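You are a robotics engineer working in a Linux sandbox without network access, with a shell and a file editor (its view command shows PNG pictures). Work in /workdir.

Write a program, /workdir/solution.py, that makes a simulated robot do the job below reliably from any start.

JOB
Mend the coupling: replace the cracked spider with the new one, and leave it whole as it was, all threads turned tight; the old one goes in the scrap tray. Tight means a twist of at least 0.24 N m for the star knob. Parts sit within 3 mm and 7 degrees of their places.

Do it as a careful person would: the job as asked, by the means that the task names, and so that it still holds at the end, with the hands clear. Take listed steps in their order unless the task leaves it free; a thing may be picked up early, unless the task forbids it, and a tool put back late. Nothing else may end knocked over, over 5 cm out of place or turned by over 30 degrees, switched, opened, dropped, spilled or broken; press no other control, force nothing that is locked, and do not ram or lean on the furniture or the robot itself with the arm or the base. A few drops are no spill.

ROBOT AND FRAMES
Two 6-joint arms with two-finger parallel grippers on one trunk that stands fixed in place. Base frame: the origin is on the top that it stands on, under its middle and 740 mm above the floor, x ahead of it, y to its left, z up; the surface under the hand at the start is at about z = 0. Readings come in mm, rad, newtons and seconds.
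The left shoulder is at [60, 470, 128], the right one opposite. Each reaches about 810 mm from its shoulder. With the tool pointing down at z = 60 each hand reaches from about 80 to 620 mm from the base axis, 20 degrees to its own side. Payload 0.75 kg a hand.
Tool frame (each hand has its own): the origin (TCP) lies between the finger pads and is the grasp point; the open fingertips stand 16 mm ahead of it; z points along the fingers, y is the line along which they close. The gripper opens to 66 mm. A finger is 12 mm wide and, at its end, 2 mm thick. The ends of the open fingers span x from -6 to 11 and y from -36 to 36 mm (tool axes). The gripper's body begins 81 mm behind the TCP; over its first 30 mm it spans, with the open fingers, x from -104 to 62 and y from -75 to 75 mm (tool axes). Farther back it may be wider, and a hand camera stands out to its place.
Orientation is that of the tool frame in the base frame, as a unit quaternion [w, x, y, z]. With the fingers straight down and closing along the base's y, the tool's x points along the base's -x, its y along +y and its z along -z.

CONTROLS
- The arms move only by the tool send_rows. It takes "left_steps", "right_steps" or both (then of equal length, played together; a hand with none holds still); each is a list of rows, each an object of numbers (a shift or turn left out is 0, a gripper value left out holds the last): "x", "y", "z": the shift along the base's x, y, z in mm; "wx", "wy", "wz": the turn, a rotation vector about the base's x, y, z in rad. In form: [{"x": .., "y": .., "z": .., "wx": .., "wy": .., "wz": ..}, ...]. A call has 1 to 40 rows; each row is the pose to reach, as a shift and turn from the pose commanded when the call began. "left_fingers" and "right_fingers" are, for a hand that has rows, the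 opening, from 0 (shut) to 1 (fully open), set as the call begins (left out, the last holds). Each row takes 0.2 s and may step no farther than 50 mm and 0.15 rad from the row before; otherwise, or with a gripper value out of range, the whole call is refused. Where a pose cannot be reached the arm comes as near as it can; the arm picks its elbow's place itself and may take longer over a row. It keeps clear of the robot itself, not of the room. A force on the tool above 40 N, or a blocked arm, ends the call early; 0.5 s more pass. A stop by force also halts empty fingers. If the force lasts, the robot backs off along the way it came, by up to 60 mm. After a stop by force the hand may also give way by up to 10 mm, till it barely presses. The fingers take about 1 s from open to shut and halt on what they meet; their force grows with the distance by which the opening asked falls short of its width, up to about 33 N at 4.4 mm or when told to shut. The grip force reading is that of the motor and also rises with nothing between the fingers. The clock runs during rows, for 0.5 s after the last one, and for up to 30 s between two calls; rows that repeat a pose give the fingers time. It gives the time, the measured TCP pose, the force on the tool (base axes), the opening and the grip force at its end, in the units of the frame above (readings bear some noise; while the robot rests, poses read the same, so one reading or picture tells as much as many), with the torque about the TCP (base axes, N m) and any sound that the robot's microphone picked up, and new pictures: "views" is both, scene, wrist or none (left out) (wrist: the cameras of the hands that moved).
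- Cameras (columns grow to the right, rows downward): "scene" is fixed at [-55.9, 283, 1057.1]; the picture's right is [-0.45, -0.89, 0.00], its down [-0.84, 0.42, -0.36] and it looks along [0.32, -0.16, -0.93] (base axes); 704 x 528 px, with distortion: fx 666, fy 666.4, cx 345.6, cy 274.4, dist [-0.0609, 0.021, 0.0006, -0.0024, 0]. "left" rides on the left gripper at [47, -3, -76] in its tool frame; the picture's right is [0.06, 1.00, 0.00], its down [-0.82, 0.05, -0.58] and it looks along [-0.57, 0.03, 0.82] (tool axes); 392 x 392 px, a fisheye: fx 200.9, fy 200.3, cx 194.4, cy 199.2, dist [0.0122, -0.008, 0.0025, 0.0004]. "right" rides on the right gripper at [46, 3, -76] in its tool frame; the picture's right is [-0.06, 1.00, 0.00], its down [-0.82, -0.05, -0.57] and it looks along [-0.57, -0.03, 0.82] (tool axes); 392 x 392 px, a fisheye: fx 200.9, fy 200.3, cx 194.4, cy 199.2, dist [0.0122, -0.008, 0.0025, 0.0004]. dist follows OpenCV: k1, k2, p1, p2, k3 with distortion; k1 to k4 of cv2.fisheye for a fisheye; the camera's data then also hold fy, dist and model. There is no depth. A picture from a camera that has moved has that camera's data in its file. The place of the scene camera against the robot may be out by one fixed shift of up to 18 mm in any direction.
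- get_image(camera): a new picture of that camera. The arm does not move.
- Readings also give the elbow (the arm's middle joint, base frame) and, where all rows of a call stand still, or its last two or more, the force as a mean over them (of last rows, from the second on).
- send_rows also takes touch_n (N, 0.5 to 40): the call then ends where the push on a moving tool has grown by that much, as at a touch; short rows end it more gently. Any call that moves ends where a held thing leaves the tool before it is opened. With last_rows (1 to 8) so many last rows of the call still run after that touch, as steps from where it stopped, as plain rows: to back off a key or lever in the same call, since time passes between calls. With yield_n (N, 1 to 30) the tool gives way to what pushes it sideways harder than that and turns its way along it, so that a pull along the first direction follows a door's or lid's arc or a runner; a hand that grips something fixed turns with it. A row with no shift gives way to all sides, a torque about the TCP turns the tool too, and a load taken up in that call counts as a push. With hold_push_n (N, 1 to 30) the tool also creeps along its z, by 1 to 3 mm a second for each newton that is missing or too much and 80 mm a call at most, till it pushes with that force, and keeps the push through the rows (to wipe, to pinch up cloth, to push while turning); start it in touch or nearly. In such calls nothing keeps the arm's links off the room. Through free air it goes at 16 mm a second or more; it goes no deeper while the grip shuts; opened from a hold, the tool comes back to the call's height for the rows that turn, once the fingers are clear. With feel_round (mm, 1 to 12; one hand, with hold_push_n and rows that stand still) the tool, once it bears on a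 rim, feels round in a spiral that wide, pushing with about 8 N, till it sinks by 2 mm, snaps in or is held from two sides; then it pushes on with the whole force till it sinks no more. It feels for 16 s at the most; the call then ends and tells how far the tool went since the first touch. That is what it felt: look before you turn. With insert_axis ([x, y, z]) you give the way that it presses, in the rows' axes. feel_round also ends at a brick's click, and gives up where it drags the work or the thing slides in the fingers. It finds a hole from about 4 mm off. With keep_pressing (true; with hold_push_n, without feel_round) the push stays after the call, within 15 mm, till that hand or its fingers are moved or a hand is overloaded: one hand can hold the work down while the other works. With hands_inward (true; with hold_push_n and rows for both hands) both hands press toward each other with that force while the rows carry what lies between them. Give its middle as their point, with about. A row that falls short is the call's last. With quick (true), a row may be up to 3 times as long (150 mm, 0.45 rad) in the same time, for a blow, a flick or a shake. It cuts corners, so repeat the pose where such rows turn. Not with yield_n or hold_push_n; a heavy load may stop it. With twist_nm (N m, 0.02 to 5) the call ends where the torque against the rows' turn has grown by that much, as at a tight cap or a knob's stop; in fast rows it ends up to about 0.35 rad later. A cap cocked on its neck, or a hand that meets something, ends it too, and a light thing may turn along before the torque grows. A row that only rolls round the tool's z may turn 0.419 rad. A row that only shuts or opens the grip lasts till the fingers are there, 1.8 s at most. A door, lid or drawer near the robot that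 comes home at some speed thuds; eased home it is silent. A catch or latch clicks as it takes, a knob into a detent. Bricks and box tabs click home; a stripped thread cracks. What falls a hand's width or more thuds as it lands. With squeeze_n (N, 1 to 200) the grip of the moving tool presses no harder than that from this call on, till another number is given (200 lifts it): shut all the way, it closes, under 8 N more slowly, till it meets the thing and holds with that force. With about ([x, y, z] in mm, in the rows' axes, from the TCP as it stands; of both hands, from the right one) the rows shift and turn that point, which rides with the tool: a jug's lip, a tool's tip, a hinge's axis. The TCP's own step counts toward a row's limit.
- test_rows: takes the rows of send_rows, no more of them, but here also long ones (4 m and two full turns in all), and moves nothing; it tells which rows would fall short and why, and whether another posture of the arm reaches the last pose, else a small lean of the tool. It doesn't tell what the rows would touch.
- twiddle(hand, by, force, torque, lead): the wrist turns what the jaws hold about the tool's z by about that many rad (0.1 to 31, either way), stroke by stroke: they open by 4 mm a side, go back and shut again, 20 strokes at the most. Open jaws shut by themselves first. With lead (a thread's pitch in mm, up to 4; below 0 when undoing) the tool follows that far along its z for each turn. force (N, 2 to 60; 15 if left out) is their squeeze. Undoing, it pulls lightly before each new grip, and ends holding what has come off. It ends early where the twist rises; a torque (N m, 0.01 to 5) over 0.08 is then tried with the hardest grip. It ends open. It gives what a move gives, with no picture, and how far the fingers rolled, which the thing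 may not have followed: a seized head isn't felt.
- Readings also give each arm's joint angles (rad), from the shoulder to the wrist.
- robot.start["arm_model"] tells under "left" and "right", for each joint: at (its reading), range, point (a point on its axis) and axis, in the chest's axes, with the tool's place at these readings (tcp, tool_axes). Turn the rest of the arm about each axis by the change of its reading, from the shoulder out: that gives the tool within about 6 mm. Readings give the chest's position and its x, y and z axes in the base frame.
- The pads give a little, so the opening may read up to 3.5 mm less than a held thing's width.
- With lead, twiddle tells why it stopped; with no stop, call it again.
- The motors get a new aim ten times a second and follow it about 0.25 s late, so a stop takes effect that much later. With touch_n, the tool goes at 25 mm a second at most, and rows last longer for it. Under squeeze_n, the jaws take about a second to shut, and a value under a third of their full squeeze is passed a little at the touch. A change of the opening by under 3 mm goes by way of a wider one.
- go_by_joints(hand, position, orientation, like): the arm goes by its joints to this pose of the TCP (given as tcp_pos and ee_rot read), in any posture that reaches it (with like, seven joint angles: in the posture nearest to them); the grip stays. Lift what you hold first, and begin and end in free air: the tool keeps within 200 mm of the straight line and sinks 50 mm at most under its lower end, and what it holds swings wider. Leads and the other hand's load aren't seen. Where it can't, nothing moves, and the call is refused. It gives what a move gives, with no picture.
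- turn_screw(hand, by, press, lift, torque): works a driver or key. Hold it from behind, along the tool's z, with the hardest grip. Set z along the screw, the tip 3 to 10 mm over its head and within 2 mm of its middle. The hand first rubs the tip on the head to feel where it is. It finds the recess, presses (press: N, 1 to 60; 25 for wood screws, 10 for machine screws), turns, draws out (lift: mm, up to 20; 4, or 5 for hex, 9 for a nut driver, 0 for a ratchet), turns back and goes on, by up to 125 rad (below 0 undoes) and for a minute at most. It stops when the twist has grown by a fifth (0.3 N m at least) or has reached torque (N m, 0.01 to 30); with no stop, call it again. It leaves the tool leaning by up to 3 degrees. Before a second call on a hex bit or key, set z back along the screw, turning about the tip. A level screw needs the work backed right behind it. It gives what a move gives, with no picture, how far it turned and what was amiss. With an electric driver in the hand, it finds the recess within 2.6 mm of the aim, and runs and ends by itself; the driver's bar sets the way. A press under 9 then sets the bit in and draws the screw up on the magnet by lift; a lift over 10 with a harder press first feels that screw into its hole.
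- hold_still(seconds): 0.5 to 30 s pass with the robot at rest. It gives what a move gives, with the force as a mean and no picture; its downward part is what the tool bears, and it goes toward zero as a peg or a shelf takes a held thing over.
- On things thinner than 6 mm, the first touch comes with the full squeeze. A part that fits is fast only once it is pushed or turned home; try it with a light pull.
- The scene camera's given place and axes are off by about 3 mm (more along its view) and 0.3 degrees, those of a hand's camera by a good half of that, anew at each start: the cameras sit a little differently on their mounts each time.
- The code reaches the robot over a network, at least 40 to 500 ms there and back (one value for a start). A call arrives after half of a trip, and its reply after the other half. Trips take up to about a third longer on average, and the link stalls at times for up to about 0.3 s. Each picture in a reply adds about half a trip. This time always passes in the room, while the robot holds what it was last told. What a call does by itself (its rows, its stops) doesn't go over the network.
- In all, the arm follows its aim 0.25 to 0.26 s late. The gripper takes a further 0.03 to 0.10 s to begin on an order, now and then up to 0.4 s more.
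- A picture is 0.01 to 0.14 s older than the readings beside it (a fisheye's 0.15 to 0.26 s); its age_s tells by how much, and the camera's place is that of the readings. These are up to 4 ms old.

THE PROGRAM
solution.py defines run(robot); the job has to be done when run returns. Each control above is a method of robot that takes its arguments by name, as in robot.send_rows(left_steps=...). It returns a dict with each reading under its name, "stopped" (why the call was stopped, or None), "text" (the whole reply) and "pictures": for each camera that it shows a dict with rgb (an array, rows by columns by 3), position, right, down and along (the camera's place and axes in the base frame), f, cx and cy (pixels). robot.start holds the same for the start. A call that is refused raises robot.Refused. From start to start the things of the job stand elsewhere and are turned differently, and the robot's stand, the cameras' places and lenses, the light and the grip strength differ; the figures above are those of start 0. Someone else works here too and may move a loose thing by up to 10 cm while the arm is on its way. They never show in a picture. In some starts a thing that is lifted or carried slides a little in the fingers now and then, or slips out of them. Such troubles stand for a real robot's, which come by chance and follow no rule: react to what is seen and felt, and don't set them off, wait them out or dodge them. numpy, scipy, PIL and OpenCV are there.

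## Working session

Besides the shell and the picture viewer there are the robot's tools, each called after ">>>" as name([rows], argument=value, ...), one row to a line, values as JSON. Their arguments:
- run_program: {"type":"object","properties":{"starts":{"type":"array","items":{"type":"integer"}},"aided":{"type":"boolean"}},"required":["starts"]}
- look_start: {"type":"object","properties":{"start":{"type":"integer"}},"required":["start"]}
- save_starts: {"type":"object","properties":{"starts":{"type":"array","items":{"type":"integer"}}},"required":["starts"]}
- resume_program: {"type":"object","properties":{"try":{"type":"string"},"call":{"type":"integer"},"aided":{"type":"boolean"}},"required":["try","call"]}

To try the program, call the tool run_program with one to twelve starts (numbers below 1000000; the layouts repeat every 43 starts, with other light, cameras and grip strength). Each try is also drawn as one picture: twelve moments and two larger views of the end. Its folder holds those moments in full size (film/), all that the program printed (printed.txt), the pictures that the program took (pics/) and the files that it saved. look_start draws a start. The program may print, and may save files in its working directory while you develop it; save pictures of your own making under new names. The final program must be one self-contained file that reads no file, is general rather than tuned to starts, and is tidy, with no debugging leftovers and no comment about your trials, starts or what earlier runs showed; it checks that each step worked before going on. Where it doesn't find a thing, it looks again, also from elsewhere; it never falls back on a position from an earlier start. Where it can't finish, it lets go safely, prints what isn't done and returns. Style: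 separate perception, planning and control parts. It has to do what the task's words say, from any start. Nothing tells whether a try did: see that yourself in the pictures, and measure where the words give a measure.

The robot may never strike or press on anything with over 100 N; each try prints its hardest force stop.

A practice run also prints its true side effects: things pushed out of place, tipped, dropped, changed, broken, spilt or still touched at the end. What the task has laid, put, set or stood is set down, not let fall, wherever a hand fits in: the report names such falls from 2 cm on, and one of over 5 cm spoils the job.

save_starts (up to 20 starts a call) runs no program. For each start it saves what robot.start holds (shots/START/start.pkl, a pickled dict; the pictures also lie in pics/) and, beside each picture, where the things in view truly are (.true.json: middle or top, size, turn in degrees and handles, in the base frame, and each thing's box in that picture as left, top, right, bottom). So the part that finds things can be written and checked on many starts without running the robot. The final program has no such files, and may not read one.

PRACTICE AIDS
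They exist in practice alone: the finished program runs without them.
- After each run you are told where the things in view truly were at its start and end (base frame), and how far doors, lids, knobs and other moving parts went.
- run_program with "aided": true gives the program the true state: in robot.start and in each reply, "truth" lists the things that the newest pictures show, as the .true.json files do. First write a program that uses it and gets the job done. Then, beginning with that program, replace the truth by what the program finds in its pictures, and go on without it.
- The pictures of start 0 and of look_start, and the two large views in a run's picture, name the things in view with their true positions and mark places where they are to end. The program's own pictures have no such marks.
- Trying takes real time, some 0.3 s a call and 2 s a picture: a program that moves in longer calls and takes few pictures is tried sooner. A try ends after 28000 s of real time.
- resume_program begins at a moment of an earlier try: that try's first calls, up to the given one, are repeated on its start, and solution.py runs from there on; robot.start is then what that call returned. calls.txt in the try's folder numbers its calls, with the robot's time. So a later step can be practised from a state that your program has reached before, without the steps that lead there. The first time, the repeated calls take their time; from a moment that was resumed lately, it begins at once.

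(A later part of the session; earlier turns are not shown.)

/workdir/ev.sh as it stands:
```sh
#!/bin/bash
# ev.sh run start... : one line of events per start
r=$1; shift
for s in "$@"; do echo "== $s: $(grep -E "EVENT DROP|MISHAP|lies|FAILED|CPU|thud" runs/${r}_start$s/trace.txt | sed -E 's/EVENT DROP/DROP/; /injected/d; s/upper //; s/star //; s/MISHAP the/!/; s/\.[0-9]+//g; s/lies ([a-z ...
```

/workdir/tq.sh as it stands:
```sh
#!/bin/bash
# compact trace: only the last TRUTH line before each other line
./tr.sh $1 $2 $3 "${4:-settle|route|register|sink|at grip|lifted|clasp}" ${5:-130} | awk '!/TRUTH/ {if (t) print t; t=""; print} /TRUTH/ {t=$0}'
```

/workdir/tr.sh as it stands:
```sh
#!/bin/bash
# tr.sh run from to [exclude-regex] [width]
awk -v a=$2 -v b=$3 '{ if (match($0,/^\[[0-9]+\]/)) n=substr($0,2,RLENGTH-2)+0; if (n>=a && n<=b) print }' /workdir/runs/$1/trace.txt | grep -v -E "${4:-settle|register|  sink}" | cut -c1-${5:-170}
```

>>> run_program(starts=[175,90,93,91,92], aided=true)

```text
start 175: the program ran to its end; ended at 1165 s after 605 calls; force stops 0; side effects: none; picture: runs/031_start175/film.png
truly, at the start (base frame, mm): new spider middle [359.0, 31.0, 8.0], turned 112.0 degrees; upper hub middle [245.0, -50.0, 114.0], turned -90.0 degrees; bearing bridge middle [245.0, -50.0, 131.0], turned -90.0 degrees; star knob middle [245.0, 25.0, 148.0], turned -90.0 degrees; star knob middle [245.0, -125.0, 148.0], turned -90.0 degrees; cracked spider middle [245.0, -50.0, 83.0], turned -90.0 degrees; scrap tray top [345.0, -300.0, 4.0], turned -94.0 degrees; scrap tray middle [345.0, -300.0, 15.0], turned -94.0 degrees; leaflet middle [554.0, 199.0, 133.0], turned -88.0 degrees; inner plate middle [305.0, -500.0, 16.0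], turned -89.0 degrees; inner plate middle [365.0, -500.0, 16.0], turned -92.0 degrees; plate rest middle [365.0, -500.0, 7.0], turned -90.0 degrees
truly, at the end (base frame, mm): new spider middle [245.0, -50.0, 83.0], turned -90.0 degrees; upper hub middle [245.0, -50.0, 114.0], turned -91.0 degrees; bearing bridge middle [245.0, -50.0, 131.0], turned -90.0 degrees; star knob middle [245.0, 25.0, 147.0], turned 55.0 degrees; star knob middle [245.0, -125.0, 147.0], turned 121.0 degrees; cracked spider middle [345.0, -301.0, 12.0], turned 176.0 degrees; scrap tray top [345.0, -300.0, 4.0], turned -94.0 degrees; inner plate middle [305.0, -500.0, 16.0], turned -89.0 degrees; inner plate middle [365.0, -500.0, 16.0], turned -92.0 degrees; plate rest middle [365.0, -500.0, 7.0], turned -90.0 degrees; pin link middle [210.0, -605.0, 23.0], turned -93.0 degrees; scrap tray middle [345.0, -300.0, 15.0], turned -94.0 degrees; inner plate middle [425.0, -500.0, 16.0], turned -89.0 degrees; bush link middle [415.0, -620.0, 14.0], turned -88.0 degrees; pin link middle [210.0, -735.0, 23.0], turned -86.0 degrees; leaflet middle [554.0, 199.0, 133.0], turned -88.0 degrees
The coupling is mended.

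start 90: the program ran to its end; ended at 1202 s after 622 calls; force stops 0; side effects: none; picture: runs/031_start90/film.png
truly, at the start (base frame, mm): new spider middle [420.0, 54.0, 8.0], turned 158.0 degrees; upper hub middle [295.0, 100.0, 114.0], turned -90.0 degrees; bearing bridge middle [295.0, 100.0, 131.0], turned -90.0 degrees; star knob middle [295.0, 175.0, 148.0], turned -90.0 degrees; star knob middle [295.0, 25.0, 148.0], turned -90.0 degrees; cracked spider middle [295.0, 100.0, 83.0], turned -90.0 degrees; scrap tray top [395.0, -150.0, 4.0], turned -94.0 degrees; scrap tray middle [395.0, -150.0, 15.0], turned -94.0 degrees; inner plate middle [355.0, -350.0, 16.0], turned -89.0 degrees; leaflet middle [623.0, 325.0, 133.0], turned -88.0 degrees; inner plate middle [415.0, -350.0, 16.0], turned -92.0 degrees; plate rest middle [415.0, -350.0, 7.0], turned -90.0 degrees; inner plate middle [475.0, -350.0, 16.0], turned -89.0 degrees
truly, at the end (base frame, mm): new spider middle [295.0, 100.0, 83.0], turned 90.0 degrees; upper hub middle [295.0, 100.0, 114.0], turned -90.0 degrees; bearing bridge middle [296.0, 100.0, 131.0], turned -90.0 degrees; star knob middle [295.0, 175.0, 147.0], turned 12.0 degrees; star knob middle [295.0, 25.0, 147.0], turned 61.0 degrees; cracked spider middle [396.0, -151.0, 12.0], turned -150.0 degrees; scrap tray top [396.0, -149.0, 4.0], turned -94.0 degrees; pin link middle [260.0, -455.0, 23.0], turned -93.0 degrees; inner plate middle [355.0, -350.0, 16.0], turned -89.0 degrees; pin link middle [260.0, -585.0, 23.0], turned -86.0 degrees; inner plate middle [415.0, -350.0, 16.0], turned -92.0 degrees; plate rest middle [415.0, -350.0, 7.0], turned -90.0 degrees; bush link middle [465.0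, -470.0, 14.0], turned -88.0 degrees; inner plate middle [475.0, -350.0, 16.0], turned -89.0 degrees; pin cap middle [260.0, -705.0, 8.0], turned 90.0 degrees; bush link middle [469.0, -600.0, 14.0], turned -94.0 degrees
The coupling is mended.

start 93: the program ran to its end; ended at 1242 s after 586 calls; force stops 0; side effects: none; picture: runs/031_start93/film.png
truly, at the start (base frame, mm): new spider middle [207.0, -3.0, 8.0], turned 108.0 degrees; upper hub middle [295.0, -50.0, 114.0], turned -90.0 degrees; bearing bridge middle [295.0, -50.0, 131.0], turned -90.0 degrees; star knob middle [295.0, 25.0, 148.0], turned -90.0 degrees; star knob middle [295.0, -125.0, 148.0], turned -90.0 degrees; cracked spider middle [295.0, -50.0, 83.0], turned -90.0 degrees; scrap tray top [395.0, -300.0, 4.0], turned -94.0 degrees; scrap tray middle [395.0, -300.0, 15.0], turned -94.0 degrees; leaflet middle [552.0, 223.0, 133.0], turned -96.0 degrees; inner plate middle [355.0, -500.0, 16.0], turned -89.0 degrees
truly, at the end (base frame, mm): new spider middle [295.0, -49.0, 83.0], turned 30.0 degrees; upper hub middle [295.0, -49.0, 114.0], turned -90.0 degrees; bearing bridge middle [295.0, -49.0, 131.0], turned -90.0 degrees; star knob middle [295.0, 25.0, 147.0], turned -21.0 degrees; star knob middle [295.0, -125.0, 147.0], turned 55.0 degrees; cracked spider middle [395.0, -298.0, 12.0], turned 176.0 degrees; scrap tray top [395.0, -300.0, 4.0], turned -94.0 degrees; inner plate middle [355.0, -500.0, 16.0], turned -89.0 degrees; pin link middle [260.0, -605.0, 23.0], turned -93.0 degrees; inner plate middle [415.0, -500.0, 16.0], turned -92.0 degrees; plate rest middle [415.0, -500.0, 7.0], turned -90.0 degrees; scrap tray middle [395.0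, -300.0, 15.0], turned -94.0 degrees; inner plate middle [475.0, -500.0, 16.0], turned -89.0 degrees; pin link middle [260.0, -735.0, 23.0], turned -86.0 degrees; bush link middle [465.0, -620.0, 14.0], turned -88.0 degrees; leaflet middle [552.0, 223.0, 133.0], turned -96.0 degrees
The coupling is mended.

start 91: the program ran to its end; ended at 1270 s after 575 calls; force stops 0; side effects: none; picture: runs/031_start91/film.png
truly, at the start (base frame, mm): new spider middle [186.0, 90.0, 8.0], turned -154.0 degrees; upper hub middle [295.0, 100.0, 114.0], turned -90.0 degrees; bearing bridge middle [295.0, 100.0, 131.0], turned -90.0 degrees; star knob middle [295.0, 175.0, 148.0], turned -90.0 degrees; star knob middle [295.0, 25.0, 148.0], turned -90.0 degrees; cracked spider middle [295.0, 100.0, 83.0], turned -90.0 degrees; scrap tray top [395.0, -150.0, 4.0], turned -94.0 degrees; scrap tray middle [395.0, -150.0, 15.0], turned -94.0 degrees; leaflet middle [527.0, 304.0, 133.0], turned -109.0 degrees; inner plate middle [355.0, -350.0, 16.0], turned -89.0 degrees; inner plate middle [415.0, -350.0, 16.0], turned -92.0 degrees; plate rest middle [415.0, -350.0, 7.0], turned -90.0 degrees; inner plate middle [475.0, -350.0, 16.0], turned -89.0 degrees
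truly, at the end (base frame, mm): new spider middle [295.0, 100.0, 83.0], turned -90.0 degrees; upper hub middle [294.0, 100.0, 114.0], turned -89.0 degrees; bearing bridge middle [294.0, 100.0, 131.0], turned -90.0 degrees; star knob middle [295.0, 175.0, 147.0], turned 69.0 degrees; star knob middle [295.0, 25.0, 147.0], turned 55.0 degrees; cracked spider middle [392.0, -152.0, 12.0], turned -164.0 degrees; scrap tray top [395.0, -150.0, 4.0], turned -94.0 degrees; pin link middle [260.0, -455.0, 23.0], turned -93.0 degrees; inner plate middle [355.0, -350.0, 16.0], turned -89.0 degrees; pin link middle [260.0, -585.0, 23.0], turned -86.0 degrees; inner plate middle [415.0, -350.0, 16.0], turned -92.0 degrees; plate rest middle [415.0, -350.0, 7.0], turned -90.0 degrees; bush link middle [465.0, -470.0, 14.0], turned -88.0 degrees; inner plate middle [475.0, -350.0, 16.0], turned -89.0 degrees; leaflet middle [527.0, 304.0, 133.0], turned -109.0 degrees; pin cap middle [260.0, -705.0, 8.0], turned 90.0 degrees
The coupling is mended.

start 92: the program ran to its end; ended at 1139 s after 528 calls; force stops 0; side effects: none; picture: runs/031_start92/film.png
truly, at the start (base frame, mm): new spider middle [317.0, -29.0, 8.0], turned -47.0 degrees; upper hub middle [195.0, -50.0, 114.0], turned -90.0 degrees; bearing bridge middle [195.0, -50.0, 131.0], turned -90.0 degrees; star knob middle [195.0, 25.0, 148.0], turned -90.0 degrees; star knob middle [195.0, -125.0, 148.0], turned -90.0 degrees; cracked spider middle [195.0, -50.0, 83.0], turned -90.0 degrees; scrap tray top [295.0, -300.0, 4.0], turned -94.0 degrees; scrap tray middle [295.0, -300.0, 15.0], turned -94.0 degrees; inner plate middle [315.0, -500.0, 16.0], turned -92.0 degrees;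 inner plate middle [255.0, -500.0, 16.0], turned -89.0 degrees; inner plate middle [375.0, -500.0, 16.0], turned -89.0 degrees; plate rest middle [315.0, -500.0, 7.0], turned -90.0 degrees; leaflet middle [510.0, 23.0, 133.0], turned -90.0 degrees
truly, at the end (base frame, mm): new spider middle [195.0, -50.0, 83.0], turned -30.0 degrees; upper hub middle [195.0, -50.0, 114.0], turned -90.0 degrees; bearing bridge middle [195.0, -49.0, 131.0], turned -90.0 degrees; star knob middle [195.0, 25.0, 147.0], turned 110.0 degrees; star knob middle [195.0, -125.0, 147.0], turned -54.0 degrees; cracked spider middle [293.0, -300.0, 12.0], turned 176.0 degrees; scrap tray top [295.0, -300.0, 4.0], turned -94.0 degrees; inner plate middle [255.0, -500.0, 16.0], turned -89.0 degrees; inner plate middle [315.0, -500.0, 16.0], turned -92.0 degrees; plate rest middle [315.0, -500.0, 7.0], turned -90.0 degrees; inner plate middle [375.0, -500.0, 16.0], turned -89.0 degrees; scrap tray middle [295.0, -300.0, 15.0], turned -94.0 degrees; pin link middle [160.0, -605.0, 23.0], turned -93.0 degrees; bush link middle [365.0, -620.0, 14.0], turned -88.0 degrees; pin link middle [160.0, -735.0, 23.0], turned -86.0 degrees; bush link middle [369.0, -750.0, 14.0], turned -94.0 degrees
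The coupling is mended.
```

```bash
cd /workdir && ./ev.sh 031 175 90 93 91 92; grep -h "EVENT CAST" runs/031_start*/trace.txt; python3 mkfinal.py /tmp/final_cand.py; cp -r src bak/src_ctx12a
```

```text
== 175: 605:CPU 28;
== 90: 282:! hub is not where it was;294:hub@ 0;370:! bridge does not sit rightly;622:CPU 32;
== 93: 586:CPU 28;
== 91: 549:! fingers came down on something at the right knob;575:CPU 27;
== 92: 528:CPU 24;
[0] EVENT CAST [1. 1. 1.]
[0] EVENT CAST [1.42 1.   0.78]
[0] EVENT CAST [0.72 1.   1.3 ]
[0] EVENT CAST [0.72 1.   1.3 ]
[0] EVENT CAST [1.42 1.   0.78]
undefined []
unused []
unread attributes set()
shadows in rounded_box {'x', 'y'}
shadows in part_points {'solid'}
shadows in cast {'solid'}
shadows in outline_of {'solid'}
shadows in footprint {'solid'}
shadows in likely_places {'at'}
shadows in best_frame {'x', 'y'}
shadows in assembly {'solid'}
shadows in hand_points {'x', 'y'}
shadows in slant_offsets {'solid'}
shadows in plan_drop {'x', 'y'}
shadows in way_through {'tilt'}
shadows in radius {'solid'}
shadows in tipped {'solid', 'tilt'}
shadows in project {'x', 'y'}
shadows in corners {'solid'}
shadows in __init__ {'at'}
shadows in __init__ {'at'}
shadows in without_known {'solid'}
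shadows in fits_at_rest {'at'}
shadows in wrist_angles {'x', 'y'}
shadows in __init__ {'solid'}
shadows in read {'x', 'y'}
shadows in resync {'x', 'y'}
2293 lines; over 120: 0 over 130: 0 max 120
```

```bash
cd /workdir && cp /tmp/final_cand.py solution.py; ./tq.sh 031_start90 355 400 'settle|sink|register' 170 | head -50; echo; ./tq.sh 031_start91 535 560 'register' 170 | head -50
```

```text
[359]    TRUTH bearing bridge (295.0, 100.0, 132.0) -90.0 0 [126.0, 138.0]
[361] offered bridge 1.94 0.0 0.01
[365] match bridge 160 0.72 [294.88  99.18 128.23] -89.98 0.34
[365] seated bridge [-0.78  0.41  3.23]
[367] match bridge 158 0.75 [294.82  99.03 128.21] -89.81 0.83
[367] seated bridge [-0.83  0.25  3.21]
[369] match bridge 164 0.95 [294.41  99.19 128.06] -89.9 0.33
[369] seated bridge [-1.24  0.42  3.06]
[370] MISHAP the bridge does not sit rightly
[372] HUNT bridge
[373] match bridge 175 0.8 [294.46  99.06 127.82] -89.96 2.81
[373] fetch bridge [0.41, 2.91, 4.35]
[373] hold left -89.96 0.0 [ 0.  0. 19.]
[373] route [294.05  97.93 197.7 ] [294.74  99.   191.82] 5 197.7 0.0
[376] match bridge 167 0.8 [294.56  99.42 128.49] -89.97 2.44
[378] match bridge 163 0.66 [294.84  99.1  127.82] -90.14 2.4
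[382] match bridge 187 0.68 [294.69  98.99 127.64] -90.06 2.32
[382] at grip [ 0.27 -0.35 -0.94] [ 0.19 -0.07 -0.26]
[383] clasp bridge 35.8 [0.  0.1 5. ]
[384]    TRUTH bearing bridge (294.0, 101.0, 165.0) -90.0 0 [158.0, 171.0]
[384] lifted bridge [ 0.12  0.1  -1.33] [ 2.  -1.3 -8.1]
[385] grip bridge 0 166 0.65 [-0.59 -0.24 19.71] [0.02 1.94] 0.35
[385] route [295.21  99.57 182.45] [295.23  99.35 198.71] 2 198.71 0.0
[386]    TRUTH bearing bridge (295.0, 100.0, 177.0) -90.0 1 [170.0, 184.0]
[387] grip bridge 0 183 0.71 [-0.58 -0.28 19.75] [0.13 1.92] 0.33
[390]    TRUTH bearing bridge (295.0, 100.0, 156.0) -90.0 2 [150.0, 163.0]
[390] grip bridge 0 161 0.63 [-0.56 -0.32 19.82] [0.15 1.93] 0.31
[391] over seat [-0.01  0.13 -0.85] [ 0.07 -0.07 -0.1 ]
[400]    TRUTH bearing bridge (294.0, 100.0, 131.0) -90.0 2 [125.0, 138.0]
[400] offered bridge 2.8 0.0 0.02

[535]    TRUTH star knob (295.0, 25.0, 148.0) 152.0 0 [137.0, 158.0]
[535] stroke 137.56 [294.81  22.95 160.7 ] 0.06 [ 0.7  0.  -0.7] -2.59
[536]    TRUTH star knob (295.0, 25.0, 148.0) 151.0 0 [137.0, 158.0]
[536] back [ 0.2   0.68 -1.42]
[537] clasp right star knob 31.4 [ 2.5 -6.6  2.2]
[539] EVENT send_rows 1205.0 [296.0, 19.8, 162.5] [231.9, -435.7, 285.9] stopped in row 8 (left hand): the torque grew by the amount asked; the commanded pose is now the 
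[539]    TRUTH star knob (295.0, 25.0, 147.0) 56.0 0 [137.0, 158.0]
[539] stroke 137.24 [295.73  21.31 164.  ] -0.5 [-1.   4.3  0.8] 1.05
[541] route [294.44  21.45 207.3 ] [295.14  22.34 206.24] 9 207.3 0.0
[544] match right star knob 87 0.94 [295.35  22.53 136.51] -4.05 0.23
[545] settle [ 0.03 -0.58  0.94] [-0.3   0.11  0.05] [-0.24 -8.96 -8.41  5.21  3.82 -4.63] [  8.5 -14.8   4.3]
[546] match right star knob 107 0.96 [295.49  22.55 136.79] -4.44 0.41
[547]   sink [295.11  21.69 175.32] [-0.33 -0.82  2.53] [  7.5 -13.5   4.2]
[548]   sink [295.71  20.97 170.36] [ 0.28 -1.54  4.58] [  5.8 -11.    3.5]
[549]   sink [295.92  20.35 166.83] [ 0.48 -2.15  6.04] [  5.4 -10.6   3.8]
[549] MISHAP the fingers came down on something at the right star knob
[551] route [295.52  20.25 166.84] [295.43  22.51 205.79] 3 205.79 0.0
[554] match right star knob 82 0.96 [295.41  22.43 136.78] -4.58 0.68
[555] settle [0.2  1.45 0.29] [ 0.02 -0.25 -0.02] [-0.74 -9.29 -9.32  7.02  3.33 -4.61] [  7.5 -13.8   4.2]
[556] settle [0.13 0.16 1.07] [ 0.01  0.   -0.15] [ -0.75 -12.53  -4.23   5.19   0.73  -4.72] [  8.5 -15.9   3.7]
[557] match right star knob 104 0.95 [295.54  22.7  136.48] -4.29 0.83
[558]   sink [295.03  22.79 172.86] [-0.37  0.16  0.38] [  7.9 -15.4   3.5]
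[559]   sink [294.72  22.55 167.71] [-0.68 -0.08  2.23] [  8.  -14.2   3.2]
[560]   sink [294.92  22.93 162.57] [-0.49  0.3   2.09] [  7.4 -14.7   2.6]
```

```bash
cd /workdir && python3 mkfinal.py | grep -v shadows && cp solution.py bak/final032.py && grep -c TRACE solution.py; diff bak/final030.py solution.py
```

```text
undefined []
unused []
unread attributes set()
2293 lines; over 120: 0 over 130: 0 max 120
0
341,342c341,342
<     def __init__(self, picture):
<         self.rgb = np.asarray(picture["rgb"], np.float32)
---
>     def __init__(self, picture, tint=(0.0, 0.0)):
>         self.rgb, self.tint = np.asarray(picture["rgb"], np.float32), tint
626a627
> MAT_WARMTH, MAT_GREEN = 0.05, 0.13
650,651c651,652
< def colour_mask(view, material):
<     """The pixels that may show this material, with the light's cast judged from the mat."""
---
> def hues(view):
>     """The warmth, greenness and lightness of each pixel, less the view's colour cast."""
653,657c654,673
<     greenish = view.open & (red + blue < -0.24) & (np.abs(red - blue) < 0.45) & (light > 3.3)
<     usual = [np.median(tone[greenish]) for tone in (red, blue, light)] if greenish.sum() > 500 else TONES[MAT]
<     warmth = red - blue - (usual[0] - usual[1]) + (TONES[MAT, 0] - TONES[MAT, 1])
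<     green = -(red + blue) / 2
<     mat = (green > -0.27 * (usual[0] + usual[1])) & (np.abs(warmth - 0.06) < 0.25)
---
>     return red - blue - view.tint[0], -(red + blue) / 2 - view.tint[1], light
> 
> 
> def tint_of(view):
>     """The camera's colour cast, in warmth and greenness, judged from the mat: the greener half of the bench.
>     Glare and pale colours also take from the mat's green, so only half of that change counts."""
>     grid = bench_grid(8.0).reshape(-1, 2)
>     grid = grid[(np.abs(grid - (270, 0)) < (210, 380)).all(1)]
>     pixels = view.project(np.c_[grid, np.zeros(len(grid))])
>     warmth, green, _ = (view.picks(hue, pixels[view.sees(pixels)]) for hue in hues(view))
>     if len(green) < 50:
>         return 0.0, 0.0
>     mat = green >= np.median(green)
>     return np.median(warmth[mat]) - MAT_WARMTH, (np.median(green[mat]) - MAT_GREEN) / 2
> 
> 
> def colour_mask(view, material):
>     """The pixels that may show this material."""
>     warmth, green, light = hues(view)
>     mat = (green > 0.55 * MAT_GREEN) & (np.abs(warmth - MAT_WARMTH) < 0.25)
660,663c676,678
<     if material == RED:
<         return (warmth > 0.45) & (green < -0.15)
<     if material in (ORANGE, BROWN):
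<         return (warmth > (0.6 if material == ORANGE else 0.4)) & (green > -0.15)
---
>     if material in (RED, ORANGE, BROWN):
>         warmth += (view.rgb[..., 0] > 250) * view.tint[0] / 2   # less of the cast shows where the red is clipped
>         return (warmth > {RED: 0.45, ORANGE: 0.6, BROWN: 0.4}[material]) & ((green < -0.15) == (material == RED))
665c680,681
<     return grey if material == BLACK else grey & (light > usual[2] - 0.5)
---
>     lit = light[mat & view.open & (light > 3.3)]
>     return grey if material == BLACK else grey & (light > (np.median(lit) if len(lit) > 500 else TONES[MAT, 2]) - 0.5)
1446c1462,1464
<         self.mount = self.stated_mount = inverse(self.reading) @ View(start["pictures"][side]).pose
---
>         view = View(start["pictures"][side])
>         self.mount = self.stated_mount = inverse(self.reading) @ view.pose
>         self.tint = tint_of(view)
1618c1636
<     view = View(shot.picture)
---
>     view = View(shot.picture, arm.tint)
1628a1647
>         self.scene_tint = tint_of(View(robot.start["pictures"]["scene"]))
1683c1702
<         view = View(self.robot.get_image(camera="scene")["pictures"]["scene"])
---
>         view = View(self.robot.get_image(camera="scene")["pictures"]["scene"], self.scene_tint)
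```

>>> run_program(starts=[184,185,186,187,188,189,190,191,192,193,194,195])

```text
start 184: the program ran to its end; ended at 1076 s after 565 calls; force stops 0; side effects: none; picture: runs/032_start184/film.png
truly, at the start (base frame, mm): new spider middle [275.0, 291.0, 8.0], turned 40.0 degrees; upper hub middle [245.0, 50.0, 114.0], turned -90.0 degrees; bearing bridge middle [245.0, 50.0, 131.0], turned -90.0 degrees; star knob middle [245.0, 125.0, 148.0], turned -90.0 degrees; star knob middle [245.0, -25.0, 148.0], turned -90.0 degrees; cracked spider middle [245.0, 50.0, 83.0], turned -90.0 degrees; scrap tray top [345.0, -200.0, 4.0], turned -94.0 degrees; inner plate middle [305.0, -400.0, 16.0], turned -89.0 degrees; leaflet middle [515.0, 260.0, 133.0], turned -88.0 degrees; inner plate middle [365.0, -400.0, 16.0], turned -92.0 degrees; pin link middle [210.0, -505.0, 23.0], turned -93.0 degrees; plate rest middle [365.0, -400.0, 7.0], turned -90.0 degrees; bush link middle [415.0, -520.0, 14.0], turned -88.0 degrees; inner plate middle [425.0, -400.0, 16.0], turned -89.0 degrees; pin link middle [210.0, -635.0, 23.0], turned -86.0 degrees; bush link middle [419.0, -650.0, 14.0], turned -94.0 degrees
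truly, at the end (base frame, mm): new spider middle [245.0, 50.0, 83.0], turned -30.0 degrees; upper hub middle [245.0, 50.0, 114.0], turned -90.0 degrees; bearing bridge middle [245.0, 50.0, 131.0], turned -90.0 degrees; star knob middle [245.0, 125.0, 147.0], turned 119.0 degrees; star knob middle [245.0, -25.0, 147.0], turned 125.0 degrees; cracked spider middle [344.0, -199.0, 12.0], turned -174.0 degrees; scrap tray top [345.0, -200.0, 4.0], turned -94.0 degrees; inner plate middle [305.0, -400.0, 16.0], turned -89.0 degrees; pin link middle [210.0, -505.0, 23.0], turned -93.0 degrees; inner plate middle [365.0, -400.0, 16.0], turned -92.0 degrees; plate rest middle [365.0, -400.0, 7.0], turned -90.0 degrees; inner plate middle [425.0, -400.0, 16.0], turned -89.0 degrees; pin link middle [210.0, -635.0, 23.0], turned -86.0 degrees; bush link middle [415.0, -520.0, 14.0], turned -88.0 degrees; scrap tray middle [345.0, -200.0, 15.0], turned -94.0 degrees; leaflet middle [515.0, 260.0, 133.0], turned -88.0 degrees
The coupling is mended.

start 185: the program ran to its end; ended at 1275 s after 622 calls; force stops 0; side effects: none; picture: runs/032_start185/film.png
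truly, at the start (base frame, mm): new spider middle [126.0, 105.0, 8.0], turned -94.0 degrees; upper hub middle [245.0, 50.0, 114.0], turned -90.0 degrees; bearing bridge middle [245.0, 50.0, 131.0], turned -90.0 degrees; star knob middle [245.0, 125.0, 148.0], turned -90.0 degrees; star knob middle [245.0, -25.0, 148.0], turned -90.0 degrees; cracked spider middle [245.0, 50.0, 83.0], turned -90.0 degrees; scrap tray top [291.0, -109.0, 4.0], turned -175.0 degrees; inner plate middle [305.0, -400.0, 16.0], turned -89.0 degrees; inner plate middle [365.0, -400.0, 16.0], turned -92.0 degrees; pin link middle [210.0, -505.0, 23.0], turned -93.0 degrees; plate rest middle [365.0, -400.0, 7.0], turned -90.0 degrees; leaflet middle [544.0, 239.0, 133.0], turned -90.0 degrees; inner plate middle [425.0, -400.0, 16.0], turned -89.0 degrees; bush link middle [415.0, -520.0, 14.0], turned -88.0 degrees; pin link middle [210.0, -635.0, 23.0], turned -86.0 degrees; bush link middle [419.0, -650.0, 14.0], turned -94.0 degrees
truly, at the end (base frame, mm): new spider middle [245.0, 50.0, 83.0], turned 31.0 degrees; upper hub middle [245.0, 50.0, 114.0], turned -89.0 degrees; bearing bridge middle [245.0, 50.0, 131.0], turned -90.0 degrees; star knob middle [245.0, 125.0, 147.0], turned 118.0 degrees; star knob middle [245.0, -25.0, 147.0], turned 128.0 degrees; cracked spider middle [291.0, -109.0, 12.0], turned -85.0 degrees; scrap tray top [291.0, -109.0, 4.0], turned -175.0 degrees; inner plate middle [305.0, -400.0, 16.0], turned -89.0 degrees; pin link middle [210.0, -505.0, 23.0], turned -93.0 degrees; inner plate middle [365.0, -400.0, 16.0], turned -92.0 degrees; plate rest middle [365.0, -400.0, 7.0], turned -90.0 degrees; inner plate middle [425.0, -400.0, 16.0],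 turned -89.0 degrees; pin link middle [210.0, -635.0, 23.0], turned -86.0 degrees; bush link middle [415.0, -520.0, 14.0], turned -88.0 degrees; bush link middle [419.0, -650.0, 14.0], turned -94.0 degrees; leaflet middle [544.0, 239.0, 133.0], turned -90.0 degrees
The coupling is mended.

start 186: the program ran to its end; ended at 1056 s after 564 calls; force stops 0; side effects: none; picture: runs/032_start186/film.png
truly, at the start (base frame, mm): new spider middle [264.0, 176.0, 8.0], turned -114.0 degrees; upper hub middle [295.0, -50.0, 114.0], turned -90.0 degrees; bearing bridge middle [295.0, -50.0, 131.0], turned -90.0 degrees; star knob middle [295.0, 25.0, 148.0], turned -90.0 degrees; star knob middle [295.0, -125.0, 148.0], turned -90.0 degrees; cracked spider middle [295.0, -50.0, 83.0], turned -90.0 degrees; scrap tray top [395.0, -300.0, 4.0], turned -94.0 degrees; scrap tray middle [395.0, -300.0, 15.0], turned -94.0 degrees; inner plate middle [355.0, -500.0, 16.0], turned -89.0 degrees; leaflet middle [589.0, 44.0, 133.0], turned -80.0 degrees; inner plate middle [415.0, -500.0, 16.0], turned -92.0 degrees
truly, at the end (base frame, mm): new spider middle [295.0, -50.0, 83.0], turned 29.0 degrees; upper hub middle [294.0, -50.0, 114.0], turned -91.0 degrees; bearing bridge middle [294.0, -50.0, 131.0], turned -90.0 degrees; star knob middle [295.0, 25.0, 147.0], turned 119.0 degrees; star knob middle [295.0, -125.0, 147.0], turned 114.0 degrees; cracked spider middle [392.0, -299.0, 12.0], turned 176.0 degrees; inner plate middle [355.0, -500.0, 16.0], turned -89.0 degrees; pin link middle [260.0, -605.0, 23.0], turned -93.0 degrees; inner plate middle [415.0, -500.0, 16.0], turned -92.0 degrees; plate rest middle [415.0, -500.0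, 7.0], turned -90.0 degrees; scrap tray middle [394.0, -300.0, 15.0], turned -94.0 degrees; inner plate middle [475.0, -500.0, 16.0], turned -89.0 degrees; pin link middle [260.0, -735.0, 23.0], turned -86.0 degrees; bush link middle [465.0, -620.0, 14.0], turned -88.0 degrees
The coupling is mended.

start 187: the program ran to its end; ended at 1177 s after 563 calls; force stops 0; side effects: none; picture: runs/032_start187/film.png
truly, at the start (base frame, mm): new spider middle [379.0, 249.0, 8.0], turned -169.0 degrees; upper hub middle [295.0, 50.0, 114.0], turned -90.0 degrees; bearing bridge middle [295.0, 50.0, 131.0], turned -90.0 degrees; star knob middle [295.0, 125.0, 148.0], turned -90.0 degrees; star knob middle [295.0, -25.0, 148.0], turned -90.0 degrees; cracked spider middle [295.0, 50.0, 83.0], turned -90.0 degrees; scrap tray top [395.0, -200.0, 4.0], turned -94.0 degrees; scrap tray middle [395.0, -200.0, 15.0], turned -94.0 degrees; leaflet middle [559.0, 253.0, 133.0], turned -100.0 degrees; inner plate middle [355.0, -400.0, 16.0], turned -89.0 degrees; inner plate middle [415.0, -400.0, 16.0], turned -92.0 degrees; plate rest middle [415.0, -400.0, 7.0], turned -90.0 degrees
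truly, at the end (base frame, mm): new spider middle [295.0, 50.0, 83.0], turned 30.0 degrees; upper hub middle [295.0, 49.0, 114.0], turned -91.0 degrees; bearing bridge middle [295.0, 49.0, 131.0], turned -90.0 degrees; star knob middle [295.0, 125.0, 147.0], turned 19.0 degrees; star knob middle [295.0, -25.0, 147.0], turned 5.0 degrees; cracked spider middle [394.0, -201.0, 12.0], turned -4.0 degrees; scrap tray top [395.0, -200.0, 4.0], turned -94.0 degrees; pin link middle [260.0, -505.0, 23.0], turned -93.0 degrees; inner plate middle [355.0, -400.0, 16.0], turned -89.0 degrees; inner plate middle [415.0, -400.0, 16.0], turned -92.0 degrees; plate rest middle [415.0, -400.0, 7.0], turned -90.0 degrees; pin link middle [260.0, -635.0, 23.0], turned -86.0 degrees; inner plate middle [475.0, -400.0, 16.0], turned -89.0 degrees; bush link middle [465.0, -520.0, 14.0], turned -88.0 degrees; scrap tray middle [395.0, -200.0, 15.0], turned -94.0 degrees; bush link middle [469.0, -650.0, 14.0], turned -94.0 degrees
The coupling is mended.

start 188: the program ran to its end; ended at 1329 s after 631 calls; force stops 0; side effects: none; picture: runs/032_start188/film.png
truly, at the start (base frame, mm): new spider middle [250.0, 261.0, 8.0], turned 180.0 degrees; upper hub middle [245.0, 50.0, 114.0], turned -90.0 degrees; bearing bridge middle [245.0, 50.0, 131.0], turned -90.0 degrees; star knob middle [245.0, 125.0, 148.0], turned -90.0 degrees; star knob middle [245.0, -25.0, 148.0], turned -90.0 degrees; cracked spider middle [245.0, 50.0, 83.0], turned -90.0 degrees; scrap tray top [345.0, -200.0, 4.0], turned -94.0 degrees; leaflet middle [499.0, 282.0, 133.0], turned -69.0 degrees; scrap tray middle [345.0, -200.0, 15.0], turned -94.0 degrees; inner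 plate middle [305.0, -400.0, 16.0], turned -89.0 degrees; inner plate middle [365.0, -400.0, 16.0], turned -92.0 degrees
truly, at the end (base frame, mm): new spider middle [245.0, 50.0, 83.0], turned 90.0 degrees; upper hub middle [245.0, 50.0, 114.0], turned 150.0 degrees; bearing bridge middle [244.0, 50.0, 131.0], turned -90.0 degrees; star knob middle [245.0, 125.0, 147.0], turned 60.0 degrees; star knob middle [245.0, -25.0, 147.0], turned 67.0 degrees; cracked spider middle [344.0, -199.0, 12.0], turned -4.0 degrees; scrap tray top [345.0, -200.0, 4.0], turned -94.0 degrees; inner plate middle [305.0, -400.0, 16.0], turned -89.0 degrees; pin link middle [210.0, -505.0, 23.0], turned -93.0 degrees; inner plate middle [365.0, -400.0, 16.0], turned -92.0 degrees; plate rest middle [365.0, -400.0, 7.0], turned -90.0 degrees; inner plate middle [425.0, -400.0, 16.0], turned -89.0 degrees; pin link middle [210.0, -635.0, 23.0], turned -86.0 degrees; bush link middle [415.0, -520.0, 14.0], turned -88.0 degrees; leaflet middle [499.0, 282.0, 133.0], turned -69.0 degrees; scrap tray middle [345.0, -200.0, 15.0], turned -94.0 degrees
The coupling is mended.

start 189: the program ran to its end; ended at 1152 s after 585 calls; force stops 0; side effects: none; picture: runs/032_start189/film.png
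truly, at the start (base frame, mm): new spider middle [356.0, 325.0, 8.0], turned 28.0 degrees; upper hub middle [295.0, 50.0, 114.0], turned -90.0 degrees; bearing bridge middle [295.0, 50.0, 131.0], turned -90.0 degrees; star knob middle [295.0, 125.0, 148.0], turned -90.0 degrees; star knob middle [295.0, -25.0, 148.0], turned -90.0 degrees; cracked spider middle [295.0, 50.0, 83.0], turned -90.0 degrees; scrap tray top [283.0, -123.0, 4.0], turned -4.0 degrees; pin link middle [260.0, -505.0, 23.0], turned -93.0 degrees; inner plate middle [355.0, -400.0, 16.0], turned -89.0 degrees; inner plate middle [415.0, -400.0, 16.0], turned -92.0 degrees; plate rest middle [415.0, -400.0, 7.0], turned -90.0 degrees; pin link middle [260.0, -635.0, 23.0], turned -86.0 degrees; bush link middle [465.0, -520.0, 14.0], turned -88.0 degrees; inner plate middle [475.0, -400.0, 16.0], turned -89.0 degrees; leaflet middle [602.0, 244.0, 133.0], turned -85.0 degrees; bush link middle [469.0, -650.0, 14.0], turned -94.0 degrees
truly, at the end (base frame, mm): new spider middle [295.0, 50.0, 83.0], turned 29.0 degrees; upper hub middle [295.0, 50.0, 114.0], turned -90.0 degrees; bearing bridge middle [295.0, 49.0, 131.0], turned -90.0 degrees; star knob middle [295.0, 125.0, 147.0], turned 63.0 degrees; star knob middle [295.0, -25.0, 147.0], turned 127.0 degrees; cracked spider middle [282.0, -125.0, 12.0], turned 86.0 degrees; scrap tray top [283.0, -123.0, 4.0], turned -4.0 degrees; pin link middle [260.0, -505.0, 23.0], turned -93.0 degrees; inner plate middle [355.0, -400.0, 16.0], turned -89.0 degrees; inner plate middle [415.0, -400.0, 16.0], turned -92.0 degrees; plate rest middle [415.0, -400.0, 7.0], turned -90.0 degrees; pin link middle [260.0, -635.0, 23.0], turned -86.0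 degrees; inner plate middle [475.0, -400.0, 16.0], turned -89.0 degrees; bush link middle [465.0, -520.0, 14.0], turned -88.0 degrees; scrap tray middle [283.0, -123.0, 15.0], turned -4.0 degrees; bush link middle [469.0, -650.0, 14.0], turned -94.0 degrees
The coupling is mended.

start 190: the program ran to its end; ended at 1108 s after 549 calls; force stops 0; side effects: none; picture: runs/032_start190/film.png
truly, at the start (base frame, mm): new spider middle [314.0, 206.0, 8.0], turned 38.0 degrees; upper hub middle [245.0, -50.0, 114.0], turned -90.0 degrees; bearing bridge middle [245.0, -50.0, 131.0], turned -90.0 degrees; star knob middle [245.0, 25.0, 148.0], turned -90.0 degrees; star knob middle [245.0, -125.0, 148.0], turned -90.0 degrees; cracked spider middle [245.0, -50.0, 83.0], turned -90.0 degrees; scrap tray top [345.0, -300.0, 4.0], turned -94.0 degrees; scrap tray middle [345.0, -300.0, 15.0], turned -94.0 degrees; inner plate middle [305.0, -500.0, 16.0], turned -89.0 degrees; inner plate middle [365.0, -500.0, 16.0], turned -92.0 degrees; leaflet middle [508.0, 116.0, 133.0], turned -98.0 degrees; plate rest middle [365.0, -500.0, 7.0], turned -90.0 degrees; inner plate middle [425.0, -500.0, 16.0], turned -89.0 degrees
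truly, at the end (base frame, mm): new spider middle [245.0, -49.0, 83.0], turned -150.0 degrees; upper hub middle [244.0, -49.0, 114.0], turned -90.0 degrees; bearing bridge middle [244.0, -49.0, 131.0], turned -90.0 degrees; star knob middle [245.0, 25.0, 147.0], turned 113.0 degrees; star knob middle [245.0, -125.0, 147.0], turned 121.0 degrees; cracked spider middle [345.0, -300.0, 12.0], turned 176.0 degrees; scrap tray top [346.0, -300.0, 4.0], turned -94.0 degrees; inner plate middle [305.0, -500.0, 16.0], turned -89.0 degrees; inner plate middle [365.0, -500.0, 16.0], turned -92.0 degrees; plate rest middle [365.0, -500.0, 7.0], turned -90.0 degrees; pin link middle [210.0, -605.0, 23.0], turned -93.0 degrees; scrap tray middle [346.0, -300.0, 15.0], turned -94.0 degrees; inner plate middle [425.0, -500.0, 16.0], turned -89.0 degrees; pin link middle [210.0, -735.0, 23.0], turned -86.0 degrees
The coupling is mended.

start 191: the program ran to its end; ended at 1136 s after 558 calls; force stops 0; side effects: none; picture: runs/032_start191/film.png
truly, at the start (base frame, mm): new spider middle [141.0, -18.0, 8.0], turned -177.0 degrees; upper hub middle [295.0, 0.0, 114.0], turned -90.0 degrees; bearing bridge middle [295.0, 0.0, 131.0], turned -90.0 degrees; star knob middle [295.0, 75.0, 148.0], turned -90.0 degrees; star knob middle [295.0, -75.0, 148.0], turned -90.0 degrees; cracked spider middle [295.0, 0.0, 83.0], turned -90.0 degrees; scrap tray top [395.0, -250.0, 4.0], turned -94.0 degrees; scrap tray middle [395.0, -250.0, 15.0], turned -94.0 degrees; leaflet middle [532.0, 262.0, 133.0], turned -83.0 degrees; inner plate middle [355.0, -450.0, 16.0], turned -89.0 degrees; inner plate middle [415.0, -450.0, 16.0], turned -92.0 degrees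; plate rest middle [415.0, -450.0, 7.0], turned -90.0 degrees; inner plate middle [475.0, -450.0, 16.0], turned -89.0 degrees
truly, at the end (base frame, mm): new spider middle [295.0, 1.0, 83.0], turned -90.0 degrees; upper hub middle [295.0, 1.0, 114.0], turned -90.0 degrees; bearing bridge middle [295.0, 0.0, 131.0], turned -90.0 degrees; star knob middle [295.0, 75.0, 147.0], turned 59.0 degrees; star knob middle [295.0, -75.0, 147.0], turned 58.0 degrees; cracked spider middle [396.0, -250.0, 12.0], turned -174.0 degrees; scrap tray top [395.0, -250.0, 4.0], turned -94.0 degrees; inner plate middle [355.0, -450.0, 16.0], turned -89.0 degrees; pin link middle [260.0, -555.0, 23.0], turned -93.0 degrees; inner plate middle [415.0, -450.0, 16.0], turned -92.0 degrees; plate rest middle [415.0, -450.0, 7.0], turned -90.0 degrees; inner plate middle [475.0, -450.0, 16.0], turned -89.0 degrees; scrap tray middle [395.0, -250.0, 15.0], turned -94.0 degrees; pin link middle [260.0, -685.0, 23.0], turned -86.0 degrees; bush link middle [465.0, -570.0, 14.0], turned -88.0 degrees; leaflet middle [532.0, 262.0, 133.0], turned -83.0 degrees
The coupling is mended.

start 192: the program ran to its end; ended at 1234 s after 545 calls; force stops 0; side effects: none; picture: runs/032_start192/film.png
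truly, at the start (base frame, mm): new spider middle [187.0, 162.0, 8.0], turned 87.0 degrees; upper hub middle [295.0, 100.0, 114.0], turned -90.0 degrees; bearing bridge middle [295.0, 100.0, 131.0], turned -90.0 degrees; star knob middle [295.0, 175.0, 148.0], turned -90.0 degrees; star knob middle [295.0, 25.0, 148.0], turned -90.0 degrees; cracked spider middle [295.0, 100.0, 83.0], turned -90.0 degrees; scrap tray top [395.0, -150.0, 4.0], turned -94.0 degrees; pin link middle [260.0, -455.0, 23.0], turned -93.0 degrees; inner plate middle [355.0, -350.0, 16.0], turned -89.0 degrees; pin link middle [260.0, -585.0, 23.0], turned -86.0 degrees; inner plate middle [415.0, -350.0, 16.0], turned -92.0 degrees; leaflet middle [583.0, 329.0, 133.0], turned -86.0 degrees; bush link middle [465.0, -470.0, 14.0], turned -88.0 degrees; plate rest middle [415.0, -350.0, 7.0], turned -90.0 degrees; inner plate middle [475.0, -350.0, 16.0], turned -89.0 degrees; bush link middle [469.0, -600.0, 14.0], turned -94.0 degrees
truly, at the end (base frame, mm): new spider middle [295.0, 100.0, 83.0], turned 150.0 degrees; upper hub middle [295.0, 100.0, 114.0], turned -90.0 degrees; bearing bridge middle [295.0, 99.0, 131.0], turned -90.0 degrees; star knob middle [295.0, 175.0, 147.0], turned 52.0 degrees; star knob middle [295.0, 25.0, 147.0], turned 63.0 degrees; cracked spider middle [393.0, -151.0, 12.0], turned 176.0 degrees; scrap tray top [395.0, -150.0, 4.0], turned -94.0 degrees; pin link middle [260.0, -455.0, 23.0], turned -93.0 degrees; inner plate middle [355.0, -350.0, 16.0], turned -89.0 degrees; pin link middle [260.0, -585.0, 23.0], turned -86.0 degrees; inner plate middle [415.0, -350.0, 16.0], turned -92.0 degrees; plate rest middle [415.0, -350.0, 7.0], turned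 -90.0 degrees; bush link middle [465.0, -470.0, 14.0], turned -88.0 degrees; inner plate middle [475.0, -350.0, 16.0], turned -89.0 degrees; pin cap middle [260.0, -705.0, 8.0], turned 90.0 degrees; bush link middle [469.0, -600.0, 14.0], turned -94.0 degrees
The coupling is mended.

start 193: the program ran to its end; ended at 727 s after 280 calls; force stops 0; side effects: upper hub on the floor; picture: runs/032_start193/film.png
truly, at the start (base frame, mm): new spider middle [275.0, 211.0, 8.0], turned -64.0 degrees; upper hub middle [245.0, -50.0, 114.0], turned -90.0 degrees; bearing bridge middle [245.0, -50.0, 131.0], turned -90.0 degrees; star knob middle [245.0, 25.0, 148.0], turned -90.0 degrees; star knob middle [245.0, -125.0, 148.0], turned -90.0 degrees; cracked spider middle [245.0, -50.0, 83.0], turned -90.0 degrees; scrap tray top [345.0, -300.0, 4.0], turned -94.0 degrees; scrap tray middle [345.0, -300.0, 15.0], turned -94.0 degrees; leaflet middle [518.0, 121.0, 133.0], turned -82.0 degrees; inner plate middle [305.0, -500.0, 16.0], turned -89.0 degrees; inner plate middle [365.0, -500.0, 16.0], turned -92.0 degrees; plate rest middle [365.0, -500.0, 7.0], turned -90.0 degrees; inner plate middle [425.0, -500.0, 16.0], turned -89.0 degrees
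truly, at the end (base frame, mm): new spider middle [275.0, 211.0, 8.0], turned -64.0 degrees; bearing bridge middle [524.0, -194.0, 6.0], turned -180.0 degrees; star knob middle [137.0, 129.0, 11.0], turned -62.0 degrees; star knob middle [107.0, -182.0, 11.0], turned 29.0 degrees; cracked spider middle [245.0, -50.0, 83.0], turned -90.0 degrees; scrap tray top [345.0, -300.0, 4.0], turned -94.0 degrees; inner plate middle [305.0, -500.0, 16.0], turned -89.0 degrees; inner plate middle [365.0, -500.0, 16.0], turned -92.0 degrees; plate rest middle [365.0, -500.0, 7.0], turned -90.0 degrees; pin link middle [210.0, -605.0, 23.0], turned -93.0 degrees; scrap tray middle [345.0, -300.0, 15.0], turned -94.0 degrees; inner plate middle [425.0, -500.0, 16.0], turned -89.0 degrees; bush link middle [415.0, -620.0, 14.0], turned -88.0 degrees; pin link middle [210.0, -735.0, 23.0], turned -86.0 degrees
Stopped, as the upper hub was not found. Not done: take off the upper hub; put the cracked spider in the scrap tray; fit the new spider; fit the upper hub; fit the bridge; screw the left star knob tight; screw the right star knob tight; move the hands clear.

start 194: the program ran to its end; ended at 1241 s after 565 calls; force stops 0; side effects: none; picture: runs/032_start194/film.png
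truly, at the start (base frame, mm): new spider middle [132.0, 230.0, 8.0], turned -74.0 degrees; upper hub middle [245.0, 50.0, 114.0], turned -90.0 degrees; bearing bridge middle [245.0, 50.0, 131.0], turned -90.0 degrees; star knob middle [245.0, 125.0, 148.0], turned -90.0 degrees; star knob middle [245.0, -25.0, 148.0], turned -90.0 degrees; cracked spider middle [245.0, 50.0, 83.0], turned -90.0 degrees; scrap tray top [345.0, -200.0, 4.0], turned -94.0 degrees; leaflet middle [474.0, 144.0, 133.0], turned -102.0 degrees; scrap tray middle [345.0, -200.0, 15.0], turned -94.0 degrees; inner plate middle [305.0, -400.0, 16.0], turned -89.0 degrees; inner plate middle [365.0, -400.0, 16.0], turned -92.0 degrees
truly, at the end (base frame, mm): new spider middle [245.0, 50.0, 83.0], turned -29.0 degrees; upper hub middle [245.0, 50.0, 114.0], turned -88.0 degrees; bearing bridge middle [244.0, 50.0, 131.0], turned -90.0 degrees; star knob middle [245.0, 125.0, 147.0], turned 55.0 degrees; star knob middle [245.0, -25.0, 147.0], turned 65.0 degrees; cracked spider middle [345.0, -201.0, 12.0], turned -4.0 degrees; scrap tray top [345.0, -200.0, 4.0], turned -94.0 degrees; inner plate middle [305.0, -400.0, 16.0], turned -89.0 degrees; pin link middle [210.0, -505.0, 23.0], turned -93.0 degrees; inner plate middle [365.0, -400.0, 16.0], turned -92.0 degrees; plate rest middle [365.0, -400.0, 7.0], turned -90.0 degrees; inner plate middle [425.0, -400.0, 16.0], turned -89.0 degrees; pin link middle [210.0, -635.0, 23.0], turned -86.0 degrees; bush link middle [415.0, -520.0, 14.0], turned -88.0 degrees; scrap tray middle [345.0, -200.0, 15.0], turned -94.0 degrees; bush link middle [419.0, -650.0, 14.0], turned -94.0 degrees
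The coupling is mended.

start 195: the program ran to its end; ended at 1021 s after 547 calls; force stops 0; side effects: none; picture: runs/032_start195/film.png
truly, at the start (base frame, mm): new spider middle [257.0, -41.0, 8.0], turned 80.0 degrees; upper hub middle [295.0, 100.0, 114.0], turned -90.0 degrees; bearing bridge middle [295.0, 100.0, 131.0], turned -90.0 degrees; star knob middle [295.0, 175.0, 148.0], turned -90.0 degrees; star knob middle [295.0, 25.0, 148.0], turned -90.0 degrees; cracked spider middle [295.0, 100.0, 83.0], turned -90.0 degrees; scrap tray top [395.0, -150.0, 4.0], turned -94.0 degrees; pin link middle [260.0, -455.0, 23.0], turned -93.0 degrees; inner plate middle [355.0, -350.0, 16.0], turned -89.0 degrees; leaflet middle [527.0, 309.0, 133.0], turned -88.0 degrees; pin link middle [260.0, -585.0, 23.0], turned -86.0 degrees; inner plate middle [415.0, -350.0, 16.0], turned -92.0 degrees; bush link middle [465.0, -470.0, 14.0], turned -88.0 degrees; plate rest middle [415.0, -350.0, 7.0], turned -90.0 degrees; inner plate middle [475.0, -350.0, 16.0], turned -89.0 degrees; bush link middle [469.0, -600.0, 14.0], turned -94.0 degrees
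truly, at the end (base frame, mm): new spider middle [295.0, 100.0, 83.0], turned 90.0 degrees; upper hub middle [295.0, 99.0, 114.0], turned -90.0 degrees; bearing bridge middle [295.0, 99.0, 131.0], turned -90.0 degrees; star knob middle [295.0, 175.0, 147.0], turned 66.0 degrees; star knob middle [295.0, 25.0, 147.0], turned 118.0 degrees; cracked spider middle [393.0, -152.0, 12.0], turned -164.0 degrees; scrap tray top [395.0, -150.0, 4.0], turned -94.0 degrees; pin link middle [260.0, -455.0, 23.0], turned -93.0 degrees; inner plate middle [355.0, -350.0, 16.0], turned -89.0 degrees; pin link middle [260.0, -585.0, 23.0], turned -86.0 degrees; inner plate middle [415.0, -350.0, 16.0], turned -92.0 degrees; plate rest middle [415.0, -350.0, 7.0], turned -90.0 degrees; bush link middle [465.0, -470.0, 14.0], turned -88.0 degrees; leaflet middle [527.0, 309.0, 133.0], turned -88.0 degrees; inner plate middle [475.0, -350.0, 16.0], turned -89.0 degrees; pin cap middle [260.0, -705.0, 8.0], turned 90.0 degrees
The coupling is mended.
```

```bash
cd /workdir; cmp solution.py bak/final032.py; cat sheet148.py; ls runs/032_start193/pics | grep png | tr '\n' ' '; echo; sed -n '195,240p' runs/032_start193/calls.txt | cut -c1-150
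```

```text
import sys,glob,os
from PIL import Image, ImageDraw
d,a,b,out=sys.argv[1],int(sys.argv[2]),int(sys.argv[3]),sys.argv[4]
fs=[f for f in sorted(glob.glob(d+'/pics/*.png')) if a<=int(os.path.basename(f)[:3])<=b]
W=5;S=320
im=Image.new('RGB',(W*S,((len(fs)+W-1)//W)*S))
for i,f in enumerate(fs):
    p=Image.open(f).convert('RGB').resize((S,S));ImageDraw.Draw(p).text((2,2),os.path.basename(f),fill='yellow')
    im.paste(p,((i%W)*S,(i//W)*S))
im.save(out)
000_left.png 000_right.png 000_scene.png 006_left.png 008_left.png 011_left.png 014_left.png 019_right.png 021_right.png 024_right.png 027_right.png 029_scene.png 032_left.png 038_left.png 043_left.png 100_left.png 102_left.png 110_left.png 114_right.png 120_right.png 125_right.png 170_right.png 172_right.png 180_right.png 182_right.png 187_right.png 191_right.png 194_right.png 197_right.png 200_right.png 208_right.png 211_right.png 216_right.png 220_right.png 222_right.png 226_right.png 230_right.png 233_right.png 236_right.png 238_right.png 240_right.png 242_right.png 245_right.png 247_right.png 249_right.png 252_left.png 256_right.png 258_right.png 260_right.png 262_right.png 265_right.png 268_right.png 270_scene.png 272_left.png 274_left.png 276_left.png 278_left.png 281_scene.png 283_left.png 286_right.png 288_right.png 292_left.png 295_right.png 298_left.png 302_right.png 304_right.png 306_scene.png 308_left.png 310_left.png 312_left.png 314_left.png 318_left.png 320_scene.png 322_left.png 
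195 406.2 s send_rows
196 410.9 s send_rows
197 411.7 s send_rows
198 417.9 s send_rows
199 418.7 s send_rows
200 424.4 s send_rows
201 425.2 s send_rows
202 430.9 s send_rows
203 431.7 s send_rows
204 440.8 s send_rows
205 441.6 s send_rows
206 445.3 s send_rows
207 446.1 s send_rows
208 451.0 s send_rows
209 451.8 s send_rows
210 456.1 s send_rows
211 460.9 s send_rows
212 461.7 s send_rows
213 470.4 s send_rows
214 474.2 s send_rows
215 475.0 s send_rows
216 479.6 s send_rows
217 480.4 s send_rows
218 486.8 s send_rows
219 487.5 s send_rows
220 491.7 s send_rows
221 492.4 s send_rows
222 503.0 s send_rows
223 503.8 s send_rows
224 512.8 s send_rows
225 514.7 s send_rows
226 515.5 s send_rows
227 525.3 s send_rows
228 525.4 s get_image
229 531.2 s send_rows
230 532.0 s send_rows
231 537.0 s send_rows
232 537.8 s send_rows
233 543.7 s send_rows
234 544.5 s send_rows
235 552.1 s send_rows
236 552.8 s send_rows
237 560.0 s send_rows
238 560.1 s get_image
239 564.9 s send_rows
240 565.7 s send_rows
```

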